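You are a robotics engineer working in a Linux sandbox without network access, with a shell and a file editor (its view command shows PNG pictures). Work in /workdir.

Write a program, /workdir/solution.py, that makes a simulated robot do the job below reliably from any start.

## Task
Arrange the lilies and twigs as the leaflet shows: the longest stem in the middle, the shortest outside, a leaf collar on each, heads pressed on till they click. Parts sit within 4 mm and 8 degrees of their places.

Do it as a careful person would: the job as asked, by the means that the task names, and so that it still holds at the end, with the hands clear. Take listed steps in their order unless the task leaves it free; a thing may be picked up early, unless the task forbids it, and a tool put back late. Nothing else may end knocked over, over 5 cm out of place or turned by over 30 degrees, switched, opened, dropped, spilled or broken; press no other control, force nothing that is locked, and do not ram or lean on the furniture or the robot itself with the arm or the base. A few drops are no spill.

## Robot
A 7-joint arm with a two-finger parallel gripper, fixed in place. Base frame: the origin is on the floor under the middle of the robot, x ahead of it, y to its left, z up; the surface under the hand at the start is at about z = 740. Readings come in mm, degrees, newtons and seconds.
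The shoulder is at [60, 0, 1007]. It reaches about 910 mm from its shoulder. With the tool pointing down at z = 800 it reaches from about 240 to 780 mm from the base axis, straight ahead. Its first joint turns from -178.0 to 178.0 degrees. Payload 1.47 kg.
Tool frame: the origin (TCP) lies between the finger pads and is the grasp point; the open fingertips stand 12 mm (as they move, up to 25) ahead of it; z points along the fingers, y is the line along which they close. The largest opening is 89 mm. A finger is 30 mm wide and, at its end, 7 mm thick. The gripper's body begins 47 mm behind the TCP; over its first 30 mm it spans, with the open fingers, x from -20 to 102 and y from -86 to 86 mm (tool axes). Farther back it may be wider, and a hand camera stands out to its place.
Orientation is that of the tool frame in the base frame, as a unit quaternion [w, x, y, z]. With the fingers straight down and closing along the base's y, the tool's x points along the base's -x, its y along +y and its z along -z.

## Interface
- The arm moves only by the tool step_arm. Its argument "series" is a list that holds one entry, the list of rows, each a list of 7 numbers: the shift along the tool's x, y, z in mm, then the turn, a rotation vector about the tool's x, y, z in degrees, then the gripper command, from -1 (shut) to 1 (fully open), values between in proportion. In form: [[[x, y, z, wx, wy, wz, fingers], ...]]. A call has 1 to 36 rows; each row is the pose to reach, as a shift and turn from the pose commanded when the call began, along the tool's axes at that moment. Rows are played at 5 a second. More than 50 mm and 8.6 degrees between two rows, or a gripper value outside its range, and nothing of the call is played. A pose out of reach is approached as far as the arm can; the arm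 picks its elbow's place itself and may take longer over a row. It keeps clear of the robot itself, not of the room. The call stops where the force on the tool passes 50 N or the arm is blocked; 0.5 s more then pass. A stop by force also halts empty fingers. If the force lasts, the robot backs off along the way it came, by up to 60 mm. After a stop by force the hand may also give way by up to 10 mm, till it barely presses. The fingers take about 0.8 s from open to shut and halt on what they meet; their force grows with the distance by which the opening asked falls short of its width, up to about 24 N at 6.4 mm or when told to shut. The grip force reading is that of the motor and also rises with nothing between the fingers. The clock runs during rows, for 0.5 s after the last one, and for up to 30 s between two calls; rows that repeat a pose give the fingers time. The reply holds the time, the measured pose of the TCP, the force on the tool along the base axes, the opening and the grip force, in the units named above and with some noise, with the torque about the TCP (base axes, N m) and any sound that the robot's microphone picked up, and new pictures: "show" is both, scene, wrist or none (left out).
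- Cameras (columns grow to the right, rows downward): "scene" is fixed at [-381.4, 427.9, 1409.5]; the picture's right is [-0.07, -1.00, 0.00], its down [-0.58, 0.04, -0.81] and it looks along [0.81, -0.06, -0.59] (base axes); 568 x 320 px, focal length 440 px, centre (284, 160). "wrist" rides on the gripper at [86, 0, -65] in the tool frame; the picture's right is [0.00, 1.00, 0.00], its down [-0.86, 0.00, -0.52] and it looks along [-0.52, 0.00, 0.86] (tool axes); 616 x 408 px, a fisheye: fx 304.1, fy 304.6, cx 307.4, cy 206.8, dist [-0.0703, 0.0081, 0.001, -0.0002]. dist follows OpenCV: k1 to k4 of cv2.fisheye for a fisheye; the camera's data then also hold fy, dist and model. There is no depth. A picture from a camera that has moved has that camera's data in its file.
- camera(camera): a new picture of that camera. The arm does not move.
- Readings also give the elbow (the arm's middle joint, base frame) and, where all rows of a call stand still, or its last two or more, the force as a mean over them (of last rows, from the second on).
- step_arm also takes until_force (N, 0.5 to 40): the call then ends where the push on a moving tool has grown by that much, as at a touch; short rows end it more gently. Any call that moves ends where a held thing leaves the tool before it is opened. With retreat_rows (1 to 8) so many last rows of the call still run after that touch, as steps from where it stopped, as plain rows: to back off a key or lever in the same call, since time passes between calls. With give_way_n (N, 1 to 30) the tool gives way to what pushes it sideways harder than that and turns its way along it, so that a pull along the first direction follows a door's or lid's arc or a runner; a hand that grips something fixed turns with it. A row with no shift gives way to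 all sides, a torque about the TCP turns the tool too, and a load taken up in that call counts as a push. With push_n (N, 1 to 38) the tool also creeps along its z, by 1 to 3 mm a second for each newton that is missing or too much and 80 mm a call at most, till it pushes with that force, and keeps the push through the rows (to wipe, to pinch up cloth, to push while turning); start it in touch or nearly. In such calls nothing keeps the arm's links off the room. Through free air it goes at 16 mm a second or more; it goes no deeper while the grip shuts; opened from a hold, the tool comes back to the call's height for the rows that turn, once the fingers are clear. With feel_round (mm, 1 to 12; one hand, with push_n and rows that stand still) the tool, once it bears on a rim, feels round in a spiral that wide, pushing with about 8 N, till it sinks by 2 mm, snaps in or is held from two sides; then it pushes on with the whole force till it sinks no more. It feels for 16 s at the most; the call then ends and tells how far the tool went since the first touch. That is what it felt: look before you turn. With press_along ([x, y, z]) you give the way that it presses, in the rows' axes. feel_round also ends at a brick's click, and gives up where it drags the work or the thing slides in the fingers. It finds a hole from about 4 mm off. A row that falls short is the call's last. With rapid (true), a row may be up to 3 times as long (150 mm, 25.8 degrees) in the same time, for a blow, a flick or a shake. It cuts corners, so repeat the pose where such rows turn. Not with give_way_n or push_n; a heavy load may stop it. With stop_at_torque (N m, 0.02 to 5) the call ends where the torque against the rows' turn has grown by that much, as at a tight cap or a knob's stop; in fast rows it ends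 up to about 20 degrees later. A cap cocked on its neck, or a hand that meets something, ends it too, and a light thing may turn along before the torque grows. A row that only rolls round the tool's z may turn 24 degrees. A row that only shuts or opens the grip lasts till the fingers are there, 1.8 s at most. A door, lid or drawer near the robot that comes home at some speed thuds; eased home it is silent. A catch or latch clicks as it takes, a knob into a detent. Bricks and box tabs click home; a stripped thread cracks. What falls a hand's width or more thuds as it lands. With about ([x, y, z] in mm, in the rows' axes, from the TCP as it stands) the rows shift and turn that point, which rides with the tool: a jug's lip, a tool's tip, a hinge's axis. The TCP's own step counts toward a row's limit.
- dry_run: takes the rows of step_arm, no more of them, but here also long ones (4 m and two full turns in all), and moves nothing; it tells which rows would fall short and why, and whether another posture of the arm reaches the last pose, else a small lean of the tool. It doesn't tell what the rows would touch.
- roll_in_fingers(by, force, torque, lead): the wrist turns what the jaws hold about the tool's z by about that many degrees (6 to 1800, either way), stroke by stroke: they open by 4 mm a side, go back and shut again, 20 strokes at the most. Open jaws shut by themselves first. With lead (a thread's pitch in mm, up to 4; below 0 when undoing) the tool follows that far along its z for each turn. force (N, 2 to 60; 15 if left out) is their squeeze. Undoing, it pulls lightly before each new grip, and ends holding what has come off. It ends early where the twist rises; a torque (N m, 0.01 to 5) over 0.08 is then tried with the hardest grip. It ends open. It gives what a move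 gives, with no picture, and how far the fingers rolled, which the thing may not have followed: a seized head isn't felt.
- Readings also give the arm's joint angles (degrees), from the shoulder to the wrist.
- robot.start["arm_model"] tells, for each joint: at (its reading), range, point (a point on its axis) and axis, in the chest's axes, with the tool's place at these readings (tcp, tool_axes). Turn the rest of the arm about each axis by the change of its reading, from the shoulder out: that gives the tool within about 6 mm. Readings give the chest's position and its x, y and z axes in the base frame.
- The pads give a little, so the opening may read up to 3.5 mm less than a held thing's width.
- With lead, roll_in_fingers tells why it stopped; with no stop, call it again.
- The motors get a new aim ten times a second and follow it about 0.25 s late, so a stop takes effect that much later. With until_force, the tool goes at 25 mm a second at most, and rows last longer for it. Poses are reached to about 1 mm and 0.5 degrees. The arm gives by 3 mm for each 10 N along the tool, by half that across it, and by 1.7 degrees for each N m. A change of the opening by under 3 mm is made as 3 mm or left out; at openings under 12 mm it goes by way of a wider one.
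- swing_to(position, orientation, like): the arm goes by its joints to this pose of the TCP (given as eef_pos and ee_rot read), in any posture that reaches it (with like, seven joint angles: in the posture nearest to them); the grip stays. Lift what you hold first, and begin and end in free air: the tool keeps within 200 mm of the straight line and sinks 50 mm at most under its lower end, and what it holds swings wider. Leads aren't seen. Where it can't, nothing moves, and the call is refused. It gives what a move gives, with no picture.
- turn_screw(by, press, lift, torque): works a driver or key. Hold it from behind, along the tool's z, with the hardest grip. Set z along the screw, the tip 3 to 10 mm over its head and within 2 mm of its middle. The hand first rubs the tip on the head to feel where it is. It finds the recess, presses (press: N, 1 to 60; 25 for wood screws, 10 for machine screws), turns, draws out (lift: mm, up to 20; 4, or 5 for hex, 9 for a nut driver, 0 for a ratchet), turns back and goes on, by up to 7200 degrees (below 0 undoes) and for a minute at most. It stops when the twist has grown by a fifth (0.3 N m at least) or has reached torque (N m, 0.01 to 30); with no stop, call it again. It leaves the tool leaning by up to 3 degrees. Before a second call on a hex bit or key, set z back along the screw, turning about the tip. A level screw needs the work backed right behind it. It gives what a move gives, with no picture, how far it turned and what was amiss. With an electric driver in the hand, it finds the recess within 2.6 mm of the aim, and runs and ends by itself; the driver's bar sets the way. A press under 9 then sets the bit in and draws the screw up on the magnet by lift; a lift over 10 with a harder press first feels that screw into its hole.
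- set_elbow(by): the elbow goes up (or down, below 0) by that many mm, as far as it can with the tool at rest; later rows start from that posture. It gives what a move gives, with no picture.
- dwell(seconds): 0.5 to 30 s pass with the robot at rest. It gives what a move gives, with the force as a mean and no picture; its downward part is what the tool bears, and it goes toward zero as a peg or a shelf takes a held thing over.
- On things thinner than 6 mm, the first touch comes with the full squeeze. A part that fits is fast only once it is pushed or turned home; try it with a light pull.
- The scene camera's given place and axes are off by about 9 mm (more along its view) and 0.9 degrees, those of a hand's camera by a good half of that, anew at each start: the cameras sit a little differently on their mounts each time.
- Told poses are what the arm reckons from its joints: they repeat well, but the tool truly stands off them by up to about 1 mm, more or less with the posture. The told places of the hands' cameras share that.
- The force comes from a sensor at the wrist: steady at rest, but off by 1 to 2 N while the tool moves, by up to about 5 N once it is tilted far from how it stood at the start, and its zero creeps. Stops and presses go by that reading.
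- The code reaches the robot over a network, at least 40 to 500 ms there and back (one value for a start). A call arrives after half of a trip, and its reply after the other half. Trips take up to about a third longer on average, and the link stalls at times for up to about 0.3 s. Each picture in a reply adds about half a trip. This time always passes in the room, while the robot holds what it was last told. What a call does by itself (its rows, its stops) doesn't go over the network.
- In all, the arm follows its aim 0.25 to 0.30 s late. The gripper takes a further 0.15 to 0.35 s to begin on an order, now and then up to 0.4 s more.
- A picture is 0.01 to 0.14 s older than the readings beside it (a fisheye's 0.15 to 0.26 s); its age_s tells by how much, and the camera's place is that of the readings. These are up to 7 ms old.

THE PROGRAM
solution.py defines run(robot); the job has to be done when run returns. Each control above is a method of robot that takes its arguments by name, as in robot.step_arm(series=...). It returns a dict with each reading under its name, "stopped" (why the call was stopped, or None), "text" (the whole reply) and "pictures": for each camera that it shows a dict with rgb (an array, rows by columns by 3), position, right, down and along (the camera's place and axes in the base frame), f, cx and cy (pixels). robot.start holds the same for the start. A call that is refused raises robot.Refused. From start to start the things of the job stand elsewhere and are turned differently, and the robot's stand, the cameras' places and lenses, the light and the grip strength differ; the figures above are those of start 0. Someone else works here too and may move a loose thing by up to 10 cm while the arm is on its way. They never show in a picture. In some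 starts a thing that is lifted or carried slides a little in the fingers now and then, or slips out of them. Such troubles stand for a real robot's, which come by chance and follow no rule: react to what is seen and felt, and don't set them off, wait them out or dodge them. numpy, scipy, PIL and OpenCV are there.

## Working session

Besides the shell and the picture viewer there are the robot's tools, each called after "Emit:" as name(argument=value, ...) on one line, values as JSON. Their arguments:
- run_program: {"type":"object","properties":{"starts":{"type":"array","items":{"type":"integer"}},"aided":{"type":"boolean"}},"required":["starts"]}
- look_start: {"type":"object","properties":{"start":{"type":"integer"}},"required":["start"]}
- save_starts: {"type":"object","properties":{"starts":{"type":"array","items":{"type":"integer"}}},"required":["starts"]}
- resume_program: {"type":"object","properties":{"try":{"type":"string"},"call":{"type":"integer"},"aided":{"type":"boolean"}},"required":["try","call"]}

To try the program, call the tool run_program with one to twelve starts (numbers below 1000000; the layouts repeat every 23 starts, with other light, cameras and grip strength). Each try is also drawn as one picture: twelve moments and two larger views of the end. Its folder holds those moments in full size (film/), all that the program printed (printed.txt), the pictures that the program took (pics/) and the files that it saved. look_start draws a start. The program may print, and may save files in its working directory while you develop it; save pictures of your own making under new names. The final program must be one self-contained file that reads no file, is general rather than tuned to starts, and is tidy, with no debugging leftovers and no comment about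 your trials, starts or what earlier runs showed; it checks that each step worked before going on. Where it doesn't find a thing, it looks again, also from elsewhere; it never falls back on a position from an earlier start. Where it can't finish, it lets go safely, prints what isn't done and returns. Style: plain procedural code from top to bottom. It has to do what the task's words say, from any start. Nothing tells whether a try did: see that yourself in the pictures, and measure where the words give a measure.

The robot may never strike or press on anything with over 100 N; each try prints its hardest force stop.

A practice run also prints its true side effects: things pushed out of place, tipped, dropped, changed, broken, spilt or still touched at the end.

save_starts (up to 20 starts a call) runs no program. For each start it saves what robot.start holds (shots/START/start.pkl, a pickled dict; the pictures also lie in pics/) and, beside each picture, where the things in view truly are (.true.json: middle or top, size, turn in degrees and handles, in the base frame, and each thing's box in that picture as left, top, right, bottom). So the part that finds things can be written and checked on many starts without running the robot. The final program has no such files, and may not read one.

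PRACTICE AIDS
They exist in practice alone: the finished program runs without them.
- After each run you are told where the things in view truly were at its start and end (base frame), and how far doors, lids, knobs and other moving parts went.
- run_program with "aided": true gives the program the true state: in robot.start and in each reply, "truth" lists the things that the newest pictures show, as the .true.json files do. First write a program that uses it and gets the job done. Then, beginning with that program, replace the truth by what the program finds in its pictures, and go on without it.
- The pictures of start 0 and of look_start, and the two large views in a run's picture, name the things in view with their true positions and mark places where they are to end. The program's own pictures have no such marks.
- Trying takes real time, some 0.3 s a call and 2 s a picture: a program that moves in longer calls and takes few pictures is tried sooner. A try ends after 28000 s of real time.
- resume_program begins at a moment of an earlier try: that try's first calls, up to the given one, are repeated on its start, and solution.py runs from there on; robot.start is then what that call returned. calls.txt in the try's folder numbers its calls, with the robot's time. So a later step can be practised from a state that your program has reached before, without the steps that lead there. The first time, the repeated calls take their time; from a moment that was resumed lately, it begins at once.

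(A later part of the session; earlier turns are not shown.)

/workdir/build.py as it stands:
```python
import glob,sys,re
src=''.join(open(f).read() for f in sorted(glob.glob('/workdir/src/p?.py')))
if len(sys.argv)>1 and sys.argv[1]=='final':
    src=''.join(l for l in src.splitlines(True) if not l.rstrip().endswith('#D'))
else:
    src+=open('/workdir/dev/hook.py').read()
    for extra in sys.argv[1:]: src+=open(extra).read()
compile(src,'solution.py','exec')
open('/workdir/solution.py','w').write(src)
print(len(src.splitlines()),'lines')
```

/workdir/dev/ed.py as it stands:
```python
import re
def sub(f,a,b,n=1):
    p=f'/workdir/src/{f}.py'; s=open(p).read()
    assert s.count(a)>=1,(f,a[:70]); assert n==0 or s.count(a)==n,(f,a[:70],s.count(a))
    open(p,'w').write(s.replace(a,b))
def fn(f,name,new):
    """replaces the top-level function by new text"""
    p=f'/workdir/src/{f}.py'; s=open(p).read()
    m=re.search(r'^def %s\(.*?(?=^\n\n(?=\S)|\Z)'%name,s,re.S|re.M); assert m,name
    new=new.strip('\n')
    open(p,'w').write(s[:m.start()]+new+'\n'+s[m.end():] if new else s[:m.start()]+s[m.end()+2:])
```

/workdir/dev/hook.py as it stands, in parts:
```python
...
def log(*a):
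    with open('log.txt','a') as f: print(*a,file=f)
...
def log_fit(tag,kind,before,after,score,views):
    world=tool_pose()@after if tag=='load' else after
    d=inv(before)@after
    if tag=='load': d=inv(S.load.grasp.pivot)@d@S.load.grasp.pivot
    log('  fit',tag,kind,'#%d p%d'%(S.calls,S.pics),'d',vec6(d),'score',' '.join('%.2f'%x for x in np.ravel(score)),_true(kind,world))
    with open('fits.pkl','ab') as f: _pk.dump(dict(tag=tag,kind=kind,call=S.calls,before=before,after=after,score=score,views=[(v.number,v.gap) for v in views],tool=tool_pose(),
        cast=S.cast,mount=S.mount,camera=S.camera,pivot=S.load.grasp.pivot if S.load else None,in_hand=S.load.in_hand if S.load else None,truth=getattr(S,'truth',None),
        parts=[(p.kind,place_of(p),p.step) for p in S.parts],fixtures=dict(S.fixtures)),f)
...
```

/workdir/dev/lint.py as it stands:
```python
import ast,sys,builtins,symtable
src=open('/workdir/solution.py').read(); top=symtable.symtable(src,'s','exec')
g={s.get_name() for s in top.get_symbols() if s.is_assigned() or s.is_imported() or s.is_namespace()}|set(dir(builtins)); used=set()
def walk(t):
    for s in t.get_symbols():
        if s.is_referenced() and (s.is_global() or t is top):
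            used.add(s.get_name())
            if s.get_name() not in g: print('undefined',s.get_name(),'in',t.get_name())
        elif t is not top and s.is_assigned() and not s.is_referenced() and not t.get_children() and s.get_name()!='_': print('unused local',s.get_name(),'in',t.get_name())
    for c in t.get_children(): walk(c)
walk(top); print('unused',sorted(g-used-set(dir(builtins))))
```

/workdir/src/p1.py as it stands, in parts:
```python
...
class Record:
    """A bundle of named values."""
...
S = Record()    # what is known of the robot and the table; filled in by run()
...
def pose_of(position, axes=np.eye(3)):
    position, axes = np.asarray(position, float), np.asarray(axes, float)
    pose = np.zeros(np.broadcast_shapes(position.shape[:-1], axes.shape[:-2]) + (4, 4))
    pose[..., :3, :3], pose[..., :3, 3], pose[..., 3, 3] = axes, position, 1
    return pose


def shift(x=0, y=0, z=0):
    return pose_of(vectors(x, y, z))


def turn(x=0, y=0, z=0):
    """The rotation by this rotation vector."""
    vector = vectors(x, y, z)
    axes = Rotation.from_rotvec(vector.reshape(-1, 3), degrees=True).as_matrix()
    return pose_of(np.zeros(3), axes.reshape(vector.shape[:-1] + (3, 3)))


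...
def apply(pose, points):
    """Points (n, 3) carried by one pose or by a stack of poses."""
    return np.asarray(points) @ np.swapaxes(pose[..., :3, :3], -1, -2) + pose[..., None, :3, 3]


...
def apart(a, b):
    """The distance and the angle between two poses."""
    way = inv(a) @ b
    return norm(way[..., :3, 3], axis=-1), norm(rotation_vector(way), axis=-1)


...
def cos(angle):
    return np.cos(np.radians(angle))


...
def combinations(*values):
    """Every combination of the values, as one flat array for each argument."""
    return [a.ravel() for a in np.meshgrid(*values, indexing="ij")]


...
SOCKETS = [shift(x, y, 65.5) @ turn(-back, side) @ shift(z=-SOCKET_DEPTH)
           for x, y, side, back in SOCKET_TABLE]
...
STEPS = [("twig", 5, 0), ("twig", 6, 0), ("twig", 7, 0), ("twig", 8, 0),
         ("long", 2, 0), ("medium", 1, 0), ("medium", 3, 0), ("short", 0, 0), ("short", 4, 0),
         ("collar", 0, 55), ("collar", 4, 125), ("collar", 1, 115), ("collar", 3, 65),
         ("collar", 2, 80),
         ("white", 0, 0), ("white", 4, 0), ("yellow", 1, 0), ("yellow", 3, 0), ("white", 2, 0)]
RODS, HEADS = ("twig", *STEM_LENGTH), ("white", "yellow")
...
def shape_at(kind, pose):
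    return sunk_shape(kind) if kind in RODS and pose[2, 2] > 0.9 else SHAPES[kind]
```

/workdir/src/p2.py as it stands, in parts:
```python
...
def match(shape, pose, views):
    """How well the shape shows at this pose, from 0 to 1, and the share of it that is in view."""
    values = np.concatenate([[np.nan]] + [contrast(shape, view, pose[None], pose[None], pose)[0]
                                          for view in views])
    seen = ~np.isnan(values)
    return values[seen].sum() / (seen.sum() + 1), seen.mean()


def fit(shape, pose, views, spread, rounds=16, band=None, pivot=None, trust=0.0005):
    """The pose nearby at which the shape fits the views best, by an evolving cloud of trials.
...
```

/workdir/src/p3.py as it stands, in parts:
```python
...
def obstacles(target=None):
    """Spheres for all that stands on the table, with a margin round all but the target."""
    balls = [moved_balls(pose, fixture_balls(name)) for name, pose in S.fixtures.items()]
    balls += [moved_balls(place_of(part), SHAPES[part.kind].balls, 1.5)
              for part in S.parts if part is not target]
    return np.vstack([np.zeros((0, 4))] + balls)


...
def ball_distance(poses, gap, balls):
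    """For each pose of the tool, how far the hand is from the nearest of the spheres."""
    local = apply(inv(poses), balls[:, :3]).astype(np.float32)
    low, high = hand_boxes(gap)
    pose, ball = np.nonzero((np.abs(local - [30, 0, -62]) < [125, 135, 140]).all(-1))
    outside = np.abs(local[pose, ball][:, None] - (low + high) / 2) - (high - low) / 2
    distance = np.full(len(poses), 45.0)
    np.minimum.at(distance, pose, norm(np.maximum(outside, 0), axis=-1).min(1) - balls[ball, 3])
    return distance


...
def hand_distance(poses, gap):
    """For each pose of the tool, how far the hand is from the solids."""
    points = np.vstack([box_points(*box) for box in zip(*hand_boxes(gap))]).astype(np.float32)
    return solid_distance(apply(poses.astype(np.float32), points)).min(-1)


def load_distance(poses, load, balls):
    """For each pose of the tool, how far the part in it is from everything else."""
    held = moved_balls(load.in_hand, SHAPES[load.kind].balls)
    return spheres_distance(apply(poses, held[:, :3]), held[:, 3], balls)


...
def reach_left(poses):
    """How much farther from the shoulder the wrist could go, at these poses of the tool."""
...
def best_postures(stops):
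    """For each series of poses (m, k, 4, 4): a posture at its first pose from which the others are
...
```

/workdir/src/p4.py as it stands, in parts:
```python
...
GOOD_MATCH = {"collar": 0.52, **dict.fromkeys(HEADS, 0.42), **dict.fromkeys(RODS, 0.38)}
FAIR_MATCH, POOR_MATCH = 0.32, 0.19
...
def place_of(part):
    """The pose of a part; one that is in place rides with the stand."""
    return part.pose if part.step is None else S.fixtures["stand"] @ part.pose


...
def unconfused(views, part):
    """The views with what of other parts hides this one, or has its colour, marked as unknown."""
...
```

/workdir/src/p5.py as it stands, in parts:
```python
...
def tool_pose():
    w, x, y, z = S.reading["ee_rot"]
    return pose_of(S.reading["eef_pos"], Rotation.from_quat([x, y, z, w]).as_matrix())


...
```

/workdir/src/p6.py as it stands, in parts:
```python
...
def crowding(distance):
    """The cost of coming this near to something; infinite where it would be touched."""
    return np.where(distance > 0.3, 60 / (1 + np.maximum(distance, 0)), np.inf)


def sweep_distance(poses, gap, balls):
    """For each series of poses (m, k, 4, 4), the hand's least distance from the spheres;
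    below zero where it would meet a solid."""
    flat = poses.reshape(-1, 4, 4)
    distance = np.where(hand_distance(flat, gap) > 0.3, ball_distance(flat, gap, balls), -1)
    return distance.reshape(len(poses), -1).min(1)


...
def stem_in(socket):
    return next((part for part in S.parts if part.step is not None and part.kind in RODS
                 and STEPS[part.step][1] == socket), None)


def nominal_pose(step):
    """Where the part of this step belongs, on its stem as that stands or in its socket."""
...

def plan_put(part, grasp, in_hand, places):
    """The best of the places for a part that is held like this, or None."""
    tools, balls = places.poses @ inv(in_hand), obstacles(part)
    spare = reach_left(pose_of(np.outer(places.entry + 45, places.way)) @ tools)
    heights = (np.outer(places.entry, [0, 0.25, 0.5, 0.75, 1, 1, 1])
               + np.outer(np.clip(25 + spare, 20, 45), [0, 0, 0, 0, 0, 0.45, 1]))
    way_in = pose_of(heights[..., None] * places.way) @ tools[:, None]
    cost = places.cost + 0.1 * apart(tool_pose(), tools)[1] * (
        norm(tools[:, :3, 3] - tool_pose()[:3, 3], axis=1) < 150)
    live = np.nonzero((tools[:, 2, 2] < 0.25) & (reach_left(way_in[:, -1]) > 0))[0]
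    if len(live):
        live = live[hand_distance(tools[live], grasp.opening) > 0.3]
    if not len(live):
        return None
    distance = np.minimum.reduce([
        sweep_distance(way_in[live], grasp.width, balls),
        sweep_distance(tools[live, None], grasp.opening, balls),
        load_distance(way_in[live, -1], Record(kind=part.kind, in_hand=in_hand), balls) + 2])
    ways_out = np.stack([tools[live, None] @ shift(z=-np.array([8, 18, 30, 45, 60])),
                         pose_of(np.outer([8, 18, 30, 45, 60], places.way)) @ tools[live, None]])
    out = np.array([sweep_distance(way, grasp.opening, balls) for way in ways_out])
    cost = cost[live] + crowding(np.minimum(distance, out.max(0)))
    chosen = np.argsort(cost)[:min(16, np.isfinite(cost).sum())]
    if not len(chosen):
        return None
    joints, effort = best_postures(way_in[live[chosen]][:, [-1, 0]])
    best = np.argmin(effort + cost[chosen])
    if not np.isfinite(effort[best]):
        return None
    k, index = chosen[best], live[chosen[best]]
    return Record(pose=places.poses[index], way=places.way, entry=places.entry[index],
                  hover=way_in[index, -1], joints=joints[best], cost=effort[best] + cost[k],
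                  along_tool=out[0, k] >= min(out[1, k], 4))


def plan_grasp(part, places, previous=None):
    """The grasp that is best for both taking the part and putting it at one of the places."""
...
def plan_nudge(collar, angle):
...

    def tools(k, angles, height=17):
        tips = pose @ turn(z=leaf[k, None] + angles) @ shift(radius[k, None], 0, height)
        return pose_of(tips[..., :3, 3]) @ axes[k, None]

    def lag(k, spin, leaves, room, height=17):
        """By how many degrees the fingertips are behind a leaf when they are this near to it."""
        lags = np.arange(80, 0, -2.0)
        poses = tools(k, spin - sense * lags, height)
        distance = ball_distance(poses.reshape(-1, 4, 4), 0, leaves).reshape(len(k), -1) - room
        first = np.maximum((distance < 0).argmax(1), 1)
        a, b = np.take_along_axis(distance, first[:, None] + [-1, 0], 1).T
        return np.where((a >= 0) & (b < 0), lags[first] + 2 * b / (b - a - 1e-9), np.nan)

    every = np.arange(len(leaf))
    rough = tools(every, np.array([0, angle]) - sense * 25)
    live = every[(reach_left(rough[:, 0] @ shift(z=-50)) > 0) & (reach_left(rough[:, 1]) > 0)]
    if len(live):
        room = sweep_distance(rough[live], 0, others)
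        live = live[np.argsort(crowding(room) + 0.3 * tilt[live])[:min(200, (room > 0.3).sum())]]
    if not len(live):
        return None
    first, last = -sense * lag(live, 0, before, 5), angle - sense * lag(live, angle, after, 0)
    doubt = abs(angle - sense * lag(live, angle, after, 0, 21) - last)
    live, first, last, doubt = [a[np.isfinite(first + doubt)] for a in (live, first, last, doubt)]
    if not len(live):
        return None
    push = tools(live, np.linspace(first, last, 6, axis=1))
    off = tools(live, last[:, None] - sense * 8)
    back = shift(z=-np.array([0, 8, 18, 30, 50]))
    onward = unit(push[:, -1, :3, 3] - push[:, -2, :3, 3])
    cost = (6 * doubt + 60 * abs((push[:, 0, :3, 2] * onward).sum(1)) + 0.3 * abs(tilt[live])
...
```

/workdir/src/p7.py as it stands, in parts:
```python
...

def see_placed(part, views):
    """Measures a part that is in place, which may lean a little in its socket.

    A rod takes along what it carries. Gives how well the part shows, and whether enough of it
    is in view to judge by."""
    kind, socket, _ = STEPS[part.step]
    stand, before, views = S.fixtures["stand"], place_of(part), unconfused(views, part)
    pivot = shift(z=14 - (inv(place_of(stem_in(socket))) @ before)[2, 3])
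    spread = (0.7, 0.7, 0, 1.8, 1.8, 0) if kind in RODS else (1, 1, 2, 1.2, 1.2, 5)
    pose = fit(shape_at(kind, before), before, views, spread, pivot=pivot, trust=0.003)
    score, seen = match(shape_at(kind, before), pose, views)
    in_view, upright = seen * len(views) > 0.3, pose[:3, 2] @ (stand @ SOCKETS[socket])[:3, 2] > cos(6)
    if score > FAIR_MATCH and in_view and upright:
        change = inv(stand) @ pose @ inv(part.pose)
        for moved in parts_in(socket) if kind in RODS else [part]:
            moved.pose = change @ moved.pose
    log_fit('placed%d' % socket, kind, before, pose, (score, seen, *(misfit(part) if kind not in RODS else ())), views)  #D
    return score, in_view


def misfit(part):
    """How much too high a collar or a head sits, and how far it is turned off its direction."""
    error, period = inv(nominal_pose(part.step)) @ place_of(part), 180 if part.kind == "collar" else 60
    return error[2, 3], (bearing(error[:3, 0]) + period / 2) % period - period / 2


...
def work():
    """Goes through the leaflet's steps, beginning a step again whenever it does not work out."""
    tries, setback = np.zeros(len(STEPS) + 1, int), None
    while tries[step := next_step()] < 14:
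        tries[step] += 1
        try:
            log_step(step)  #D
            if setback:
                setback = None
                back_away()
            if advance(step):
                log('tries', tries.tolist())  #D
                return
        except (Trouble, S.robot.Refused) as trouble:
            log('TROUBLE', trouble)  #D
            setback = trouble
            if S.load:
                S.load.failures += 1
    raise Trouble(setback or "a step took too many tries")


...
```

```bash
cd /workdir && cat > /tmp/e.py <<'E'
exec(open('/workdir/dev/ed.py').read())
sub('p6','''    def tools(k, angles, height=17):
        tips = pose @ turn(z=leaf[k, None] + angles) @ shift(radius[k, None], 0, height)
''','''    def tools(k, angles, error=0):
        tips = pose @ turn(z=leaf[k, None] + angles) @ shift(radius[k, None] + error, 0, 17 + error)
''')
sub('p6','room, height=17):','room, error=0):')
sub('p6','spin - sense * lags, height)','spin - sense * lags, error)')
sub('p6','after, 0, 21) - last)','after, 0, 3) - last)')
sub('p6','[:min(200, (room','[:min(120, (room')
fn('p6','plan_put','''def plan_put(part, grasp, in_hand, places):
    """The best of the places for a part that is held like this, or None."""
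    tools, balls = places.poses @ inv(in_hand), obstacles(part)
    load, steps = Record(kind=part.kind, in_hand=in_hand), np.array([8, 18, 30, 45, 60])
    spare = reach_left(pose_of(np.outer(places.entry + 45, places.way)) @ tools)
    heights = (np.outer(places.entry, [0, 0.25, 0.5, 0.75, 1, 1, 1])
               + np.outer(np.clip(25 + spare, 20, 45), [0, 0, 0, 0, 0, 0.45, 1]))
    way_in = pose_of(heights[..., None] * places.way) @ tools[:, None]
    distance, angle = apart(tool_pose(), tools)
    costs = places.cost + 0.1 * angle * (distance < 150)
    live = np.nonzero((tools[:, 2, 2] < 0.25) & (reach_left(way_in[:, -1]) > 0))[0]
    if len(live):
        live = live[hand_distance(tools[live], grasp.opening) > 0.3]
    live, best = live[np.argsort(costs[live])], None
    for batch in np.split(live, np.arange(12, len(live), 12))[:8]:
        if not len(batch) or best and best.cost < costs[batch[0]] + 12:
            break
        ways_out = (tools[batch, None] @ shift(z=-steps),
                    pose_of(np.outer(steps, places.way)) @ tools[batch, None])
        back, up = [sweep_distance(way, grasp.opening, balls) for way in ways_out]
        cost = costs[batch] + crowding(np.minimum.reduce([
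            sweep_distance(way_in[batch], grasp.width, balls),
            sweep_distance(tools[batch, None], grasp.opening, balls),
            load_distance(way_in[batch, -1], load, balls) + 2, np.maximum(back, up)]))
        free = np.nonzero(np.isfinite(cost))[0]
        if not len(free):
            continue
        joints, effort = best_postures(way_in[batch[free]][:, [-1, 0]])
        total = cost[free] + effort
        k = free[total.argmin()]
        if total.min() < (best.cost if best else np.inf):
            best = Record(pose=places.poses[batch[k]], way=places.way, entry=places.entry[batch[k]],
                          hover=way_in[batch[k], -1], joints=joints[total.argmin()],
                          cost=total.min(), along_tool=back[k] >= min(up[k], 4))
    return best
''')
sub('p3','''    local = apply(inv(poses), balls[:, :3]).astype(np.float32)
''','''    centres = apply(poses, [[30, 0, -62]])[:, 0]
    balls = balls[cKDTree(centres).query(balls[:, :3])[0] < 200]
    local = apply(inv(poses).astype(np.float32), balls[:, :3].astype(np.float32))
''')
E
python /tmp/e.py; (OMP_NUM_THREADS=1 timeout 570 python dev/t16.py 18 9 3 6 19 0 1 4 5 7 > /tmp/o1 2>&1 & OMP_NUM_THREADS=1 timeout 570 python dev/t16.py 13 14 15 16 17 20 22 2 > /tmp/o2 2>&1; wait); cat /tmp/o1 /tmp/o2
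```

```text
18 OK [0 w r488 u0.3 w50-45 c59+52>u0.3 z0] 10c-30/11:55+200 (nudge 68 ok) [12 c r847 u1.0 w84+30 c77+29>u1.0 z36] [13 c r842 u1.0 w84+30 c78+31>u1.0 z36] t42
9 OK [0 y r446 u0.2 w50-75 c60+28>u0.3 z0] [0 c r554 u1.0 w84+0 c77+27>u1.0 z0] [18 w r874 u0.3 w50-60 c61+41>u0.3 z0] t72
3 OK [0 c r717 u1.0 w84+0 c76+30>u1.0 z0] [15 w r796 u0.2 w56-105 c59+43>u0.3 z0] [17 y r783 u0.3 w50-90 c67+35>u0.3 z0] [18 w r852 u0.3 w50-90 c72+38>u0.3 z0] t66
6 OK [0 w r583 u0.3 w50+45 c71+53>u0.3 z0] [0 c r704 u1.0 w14+0 c20+61>u1.0 z0] t71
19 OK [0 c r675 u1.0 w14+0 c20+32>u1.0 z0] [13 c r720 u1.0 w84+0 c77+22>u1.0 z0] [18 w r760 u0.1 w50-105 c66+45>u0.3 z0] t61
0 OK [0 w r422 u0.3 w50+45 c57+32>u0.3 z0] [0 c r688 u1.0 w14+0 c19+51>u1.0 z0] [18 w r832 u0.3 w56-105 c65+28>u0.3 z0] t74
1 OK [0 y r339 u0.3 w50-105 c55+23>u0.3 z0] [13 c r711 u1.0 w84+0 c78+32>u1.0 z0] t64
4 OK [0 y r398 u0.3 w50+60 c72+40>u0.3 z0] [0 c r534 u1.0 w14+15 c44+22>u1.0 z0] 18w-75/0:148+31 t70
13 OK [0 y r378 u0.2 w50-105 c54+29>u0.3 z0] 10c+15/-8:43+103 [13 c r623 u1.0 w84+0 c78+21>u1.0 z36] [17 y r818 u0.2 w33-90 c74+34>u0.3 z0] t77
14 OK  t58
15 OK 11c+30/4:53+85 12c+30/-4:68+133 [13 c r576 u1.0 w84+0 c78+22>u1.0 z0] t52
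16 OK [0 c r493 u1.0 w84+0 c79+26>u1.0 z0] [17 y r697 u0.1 w56-90 c54+31>u0.3 z0] t58
17 OK 16y-75/0:36+102 [18 w r713 u0.3 w56-75 c40+15>u0.3 z0] t63
20 OK [0 c r519 u1.0 w84+0 c78+20>u1.0 z0] [17 y r804 u0.3 w50-75 c65+26>u0.3 z0] t65
22 OK [0 w r813 u0.3 w33+90 c61+54>u0.3 z0] t62
2 OK [0 y r789 u0.3 w33+75 c62+45>u0.3 z0] [11 c r872 u1.0 w84+30 c76+29>u1.0 z36] [12 c r613 u1.0 w84+0 c78+24>u1.0 z36] [13 c r628 u0.1 w3+0 c108+246>u0.0 z36] [13 c r564 u0.0 w84-60 c95+27>u1.0 z36] [18 w r887 u0.3 w50-105 c59+44>u0.3 z0] t50
```

```bash
cd /workdir && cat > /tmp/e.py <<'E'
exec(open('/workdir/dev/ed.py').read())
fn('p7','see_placed','''def see_placed(part, views):
    """Measures a part that is in place, which may lean a little in its socket.

    A rod takes along what it carries. Gives how well the part shows, and whether enough of it
    is in view to judge by."""
    kind, socket, _ = STEPS[part.step]
    stand, before, views = S.fixtures["stand"], place_of(part), unconfused(views, part)
    shape, pivot = shape_at(kind, before), shift(z=14 - (inv(place_of(stem_in(socket))) @ before)[2, 3])
    spread = (0.7, 0.7, 0, 1.8, 1.8, 0) if kind in RODS else (1, 1, 2, 1.2, 1.2, 5)
    pose = fit(shape, before, views, spread, pivot=pivot, trust=0.003)
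    if kind == "collar" and match(shape, pose, views)[0] < GOOD_MATCH[kind]:
        spin, height = combinations(np.arange(0, 180, 10), np.arange(0, 40, 8))
        other = max(nominal_pose(part.step) @ shift(z=height) @ turn(z=spin),
                    key=lambda trial: np.prod(match(shape, trial, views)))
        other = fit(shape, other, views, spread, pivot=pivot, trust=0.003)
        pose = other if match(shape, other, views)[0] > GOOD_MATCH[kind] else pose
    score, seen = match(shape, pose, views)
    in_view = seen * len(views) > 0.3
    if score > FAIR_MATCH and in_view and pose[:3, 2] @ (stand @ SOCKETS[socket])[:3, 2] > cos(7):
        change = inv(stand) @ pose @ inv(part.pose)
        for moved in parts_in(socket) if kind in RODS else [part]:
            moved.pose = change @ moved.pose
    log_fit('placed%d' % socket, kind, before, pose, (score, seen, *(misfit(part) if kind not in RODS else ())), views)  #D
    return score, in_view
''')
sub('p7','''        except (Trouble, S.robot.Refused) as trouble:
            log('TROUBLE', trouble)  #D
''','''        except (Trouble, S.robot.Refused, ValueError) as trouble:
            log('TROUBLE', trouble, __import__('traceback').format_exc() if isinstance(trouble, ValueError) else '')  #D
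''')
E
python /tmp/e.py; python build.py; python dev/lint.py | grep -v "unused local"; sed -i 's|/fit anew/|/^nudge plan/{l=l" N"$3; next} /^untwist/{l=l" U"; next} /fit anew/|' sm; sed -i 's|g\[0-9.\]+ e\$"|(U )?g[0-9.]+ (U )?e$"|' sm; cat sm | tail -1 | cut -c 400-
```

```text
2433 lines
unused ['DEFAULTS', 'log_grasps', 'run', 'stem_shape']
ND{print l}' $f | grep -vE "^s[0-9]+ #[0-9]+  (U )?g[0-9.]+ (U )?e$"
```

Emit:
run_program(starts=[41,48,31,26,44,29,42,36], aided=true)

```text
start 41: the simulator could not run this start; take another

start 48: the simulator could not run this start; take another

start 31: the simulator could not run this start; take another

start 26: the simulator could not run this start; take another

start 44: the simulator could not run this start; take another

start 29: the simulator could not run this start; take another

start 42: the simulator could not run this start; take another

start 36: the program ran to its end; ended at 1687 s after 585 calls; force stops 0; side effects: none; picture: runs/024_start36/film.png
truly, at the start (base frame, mm): wooden flower stand middle [452.0, -100.0, 773.0], turned -175.0 degrees; short green stem middle [308.0, 206.0, 796.0], turned -88.0 degrees; green leaf collar middle [240.0, -388.0, 755.0], turned 76.0 degrees; medium green stem middle [368.0, 208.0, 808.0], turned -88.0 degrees; green leaf collar middle [476.0, -401.0, 767.0], turned -23.0 degrees; long green stem middle [371.0, 148.0, 821.0], turned -88.0 degrees; green leaf collar middle [443.0, -486.0, 767.0], turned -78.0 degrees; medium green stem middle [313.0, 86.0, 808.0], turned -88.0 degrees; green leaf collar middle [463.0, -632.0, 767.0], turned 98.0 degrees; short green stem middle [311.0, 146.0, 796.0], turned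 -88.0 degrees; green leaf collar middle [580.0, -279.0, 755.0], turned -77.0 degrees; brown willow twig middle [445.0, 195.0, 852.0], turned -88.0 degrees; brown willow twig middle [449.0, 105.0, 852.0], turned -88.0 degrees; brown willow twig middle [524.0, 198.0, 852.0], turned -88.0 degrees; brown willow twig middle [528.0, 108.0, 852.0], turned -88.0 degrees; white lily head middle [268.0, -519.0, 755.0], turned -25.0 degrees
truly, at the end (base frame, mm): wooden flower stand middle [452.0, -100.0, 773.0], turned -175.0 degrees; green leaf collar middle [375.0, -83.0, 866.0], turned -110.0 degrees; medium green stem middle [521.0, -70.0, 840.0], turned -83.0 degrees; green leaf collar middle [449.0, -77.0, 891.0], turned -95.0 degrees; long green stem middle [449.0, -77.0, 853.0], turned -84.0 degrees; green leaf collar middle [591.0, -64.0, 840.0], turned 62.0 degrees; green leaf collar middle [308.0, -91.0, 840.0], turned -53.0 degrees; green leaf collar middle [524.0, -69.0, 866.0], turned 120.0 degrees; brown willow twig middle [339.0, -154.0, 882.0], turned -94.0 degrees; brown willow twig middle [497.0, -139.0, 883.0], turned -66.0 degrees; brown willow twig middle [415.0, -148.0, 883.0], turned -70.0 degrees; brown willow twig middle [573.0, -133.0, 882.0], turned -73.0 degrees; white lily head middle [296.0, -92.0, 895.0], turned -121.0 degrees; yellow lily head middle [531.0, -68.0, 921.0], turned -172.0 degrees; white lily head middle [603.0, -63.0, 895.0], turned 63.0 degrees; yellow lily head middle [368.0, -83.0, 921.0], turned -113.0 degrees
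All twigs, stems, collars and heads are in place.
```

```bash
cd /workdir; ls runs | tail -9; ./sm 24 36 | cut -c1-200; tail -1 runs/024_start36/log.txt; grep -c untwist runs/024_start36/log.txt; grep "=== step 19" runs/024_start36/log.txt
```

```text
023_start48
024_start26
024_start29
024_start31
024_start36
024_start41
024_start42
024_start44
024_start48
world call 35 t 97.2 mount [2.
s0 #35  FIX g48.0
s8 #247  g6.1 e e
s14 #407  g56.0 e e
s17 #491  U g48.0
s19 #576  U
tries [2, 1, 1, 1, 1, 1, 1, 1, 1, 1, 1, 1, 1, 1, 1, 1, 1, 2, 1, 1]
5
=== step 19 [] call 576 t 1657 real 1728
```

```bash
cd /workdir && ls -la runs/024_start41 runs/024_start29 | head -20; ./lg 24 36 19 | head -30; ./lg 24 36 0 | head -8; for s in 41 48 29; do ./sm 24 $s 2>/dev/null | cut -c1-200; done
```

```text
runs/024_start29:
total 136
drwxr-xr-x  4 agent agent   4096 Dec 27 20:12 .
drwxr-xr-x 57 agent agent   4096 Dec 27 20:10 ..
drwxr-xr-x  2 agent agent   4096 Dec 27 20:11 .link
-rw-r--r--  1 agent agent    609 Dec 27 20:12 log.txt
drwxr-xr-x  2 agent agent   4096 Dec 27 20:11 pics
-rw-r--r--  1 agent agent      0 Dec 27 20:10 printed.txt
-rw-r--r--  1 agent agent   2651 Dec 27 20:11 replies.txt
-rw-r--r--  1 agent agent 113506 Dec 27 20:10 solution.py

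runs/024_start41:
total 136
drwxr-xr-x  4 agent agent   4096 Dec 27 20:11 .
drwxr-xr-x 57 agent agent   4096 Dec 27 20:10 ..
drwxr-xr-x  2 agent agent   4096 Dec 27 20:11 .link
-rw-r--r--  1 agent agent    721 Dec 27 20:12 log.txt
drwxr-xr-x  2 agent agent   4096 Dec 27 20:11 pics
-rw-r--r--  1 agent agent      0 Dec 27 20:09 printed.txt
-rw-r--r--  1 agent agent   2478 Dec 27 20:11 replies.txt
=== step 19 [] call 576 t 1657 real 1728
untwist [16.5 -19.8 -38.6 86.7 -12.3 107.3 -62. ] [-32.5 -14. -4.1 87. 0. 106. -74. ]
 fit placed5 twig #585 p203 d [0.4 -0.5 0. 0.2 0.1 0. ] score 0.57 0.98 ERR [-1. 0.5 0.4] tilt 13/13 yaw -70/-73.0
 fit placed6 twig #585 p203 d [0.5 -0.5 0. 0.3 -0.3 0. ] score 0.51 0.96 ERR [0.1 -0.5 0.3] tilt 10/10 yaw -70/-66.0
 fit placed7 twig #585 p203 d [0. -0.6 0. 0.4 -0.1 -0. ] score 0.54 0.96 ERR [0.7 0.4 0.1] tilt 10/10 yaw -69/-70.0
 fit placed8 twig #585 p203 d [-0.3 -0.3 0. 1. 0.1 -0. ] score 0.62 0.84 ERR [0.4 -0.4 0. ] tilt 14/13 yaw -83/-94.0
 fit placed0 collar #585 p203 d [0.9 0.1 -1.1 -0.1 0.6 0.4] score 0.86 0.19 -0.93 0.12 ERR [-0.1 -0.6 -0.7] tilt 13/13 yaw -118/62.0
 fit placed4 collar #585 p203 d [-1.2 -0.7 0.4 0.6 -1. -0.7] score 0.82 0.19 1.13 -1.64 ERR [0.6 -0.4 1. ] tilt 14/13 yaw -53/-53.0
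 fit placed1 collar #585 p203 d [0.3 0.5 -1.2 -0.2 0.3 -0.8] score 0.90 0.36 -0.48 -0.99 ERR [-0.1 -0.5 -0.7] tilt 7/7 yaw -61/120.0
 fit placed3 collar #585 p203 d [-1.7 -1.4 -0.5 0.7 -1. 0.7] score 0.88 0.26 0.94 -0.69 ERR [-0.2 -0.5 0.4] tilt 8/7 yaw -110/-110.0
 fit placed2 collar #585 p203 d [-2. 0.5 -1.2 -0.4 -1.3 -0.4] score 0.89 0.21 0.26 -0.67 ERR [-0.2 -0.3 0.6] tilt 1/0 yaw 85/-95.0
 fit placed0 white #585 p203 d [2.3 1.2 1.3 -0.4 1.1 -2.2] score 0.45 0.77 2.37 -4.30 ERR [-0.7 -0.6 2.2] tilt 12/13 yaw -119/63.0
 fit placed4 white #585 p203 d [-0.5 -0.4 2.3 -0. -0.5 -3.5] score 0.43 0.52 3.36 -6.50 ERR [0.4 0.1 2.6] tilt 13/13 yaw -120/-121.0
 fit placed1 yellow #585 p203 d [1.3 1.7 -1.7 -1.2 0.7 -0.3] score 0.72 0.68 -0.30 2.42 ERR [-0.4 0. -0.2] tilt 7/7 yaw -112/-172.0
 fit placed3 yellow #585 p203 d [0.5 0.6 0.5 -0.3 0.2 1.2] score 0.69 0.38 1.38 1.50 ERR [-163.7 -15.1 1.1] tilt 8/7 yaw -173/-172.0
 fit placed2 white #585 p203 d [-0.9 -0.1 1.5 0.2 -0.3 -3.9] score 0.65 0.55 1.70 -4.38 ERR [152.9 14.2 53.7] tilt 1/13 yaw -59/-121.0
tries [2, 1, 1, 1, 1, 1, 1, 1, 1, 1, 1, 1, 1, 1, 1, 1, 1, 2, 1, 1]
=== step 0 [('twig', 5, 0)] call 35 t 97 real 687
plan yellow [267.2 -267.2 755. ] n 86 (([61.5, 49.6, -105. , 0. , 3. ]), '55+29', ([-50.8, 25.4, 0.7, 108.3, 2.2, 87.2, 45.3]))
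fixture doubt stand 0.20696600627464554 0.5515370705244123
 fit part yellow #46 p20 d [1.3 -0.2 1. -0.7 -1.1 2.3] score 0.75 
plan yellow [266.9 -266.1 754.7] n 74 (([61.5, 49.6, -105. , 0. , 3. ]), '59+29', ([-50.3, 28. , 0.9, 105.3, 1.6, 90.1, 45.9]))
 fit part yellow #50 p21 d [-0.3 0.1 -0. 0.3 0.4 -0.2] score 0.76 
plan yellow [267. -266.2 754.7] n 78 (([61.5, 49.6, -105. , 0. , 3. ]), '56+29', ([-50.2, 27.5, 0.9, 105.9, 1.6, 89.5, 46.2]))
gap 48.0 49.6 [-0.1 0.3 0.3 0.1 -0.1 0. ]
 f f f f f f f f f f f f f
 U f f f f f f f f f f
 f f f f f f f f f f f
```

View /workdir/runs/024_start36/film.png

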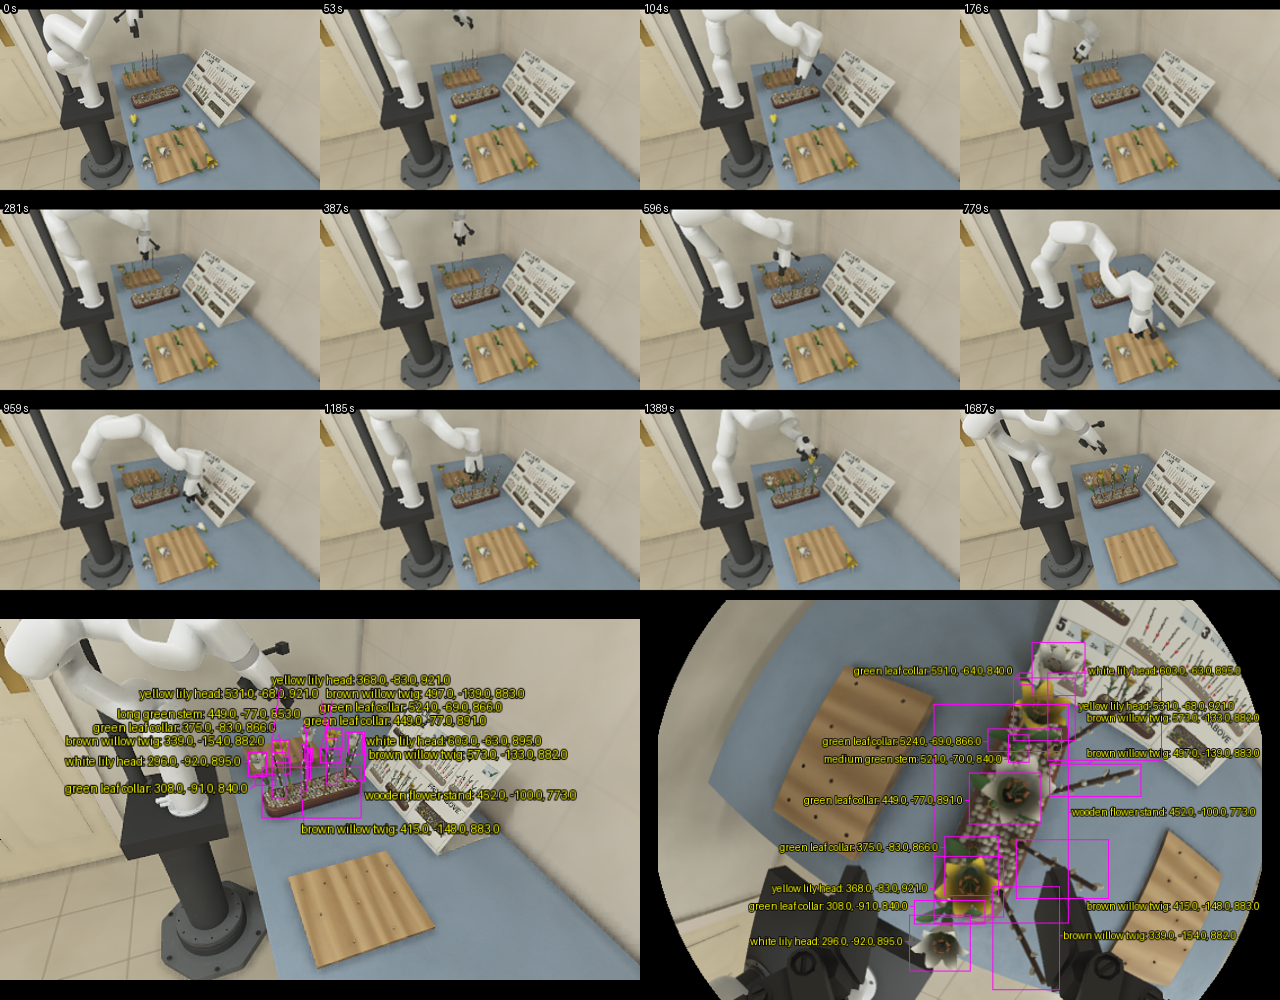

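```bash
cd /workdir && ls && wc -l src/*.py && nproc && free -g && ls runs 2>/dev/null | tail -5
```

```text
build.py
dev
lg
mont.py
pics
runs
shots
sm
solution.py
src
src_v1
src_v2
src_v3
start0
tab.py
v
   276 src/p1.py
   282 src/p2.py
   216 src/p3.py
   316 src/p4.py
   400 src/p5.py
   369 src/p6.py
   522 src/p7.py
  2381 total
2
               total        used        free      shared  buff/cache   available
Mem:               3           0           3           0           0           3
Swap:              0           0           0
024_start36
024_start41
024_start42
024_start44
024_start48
```

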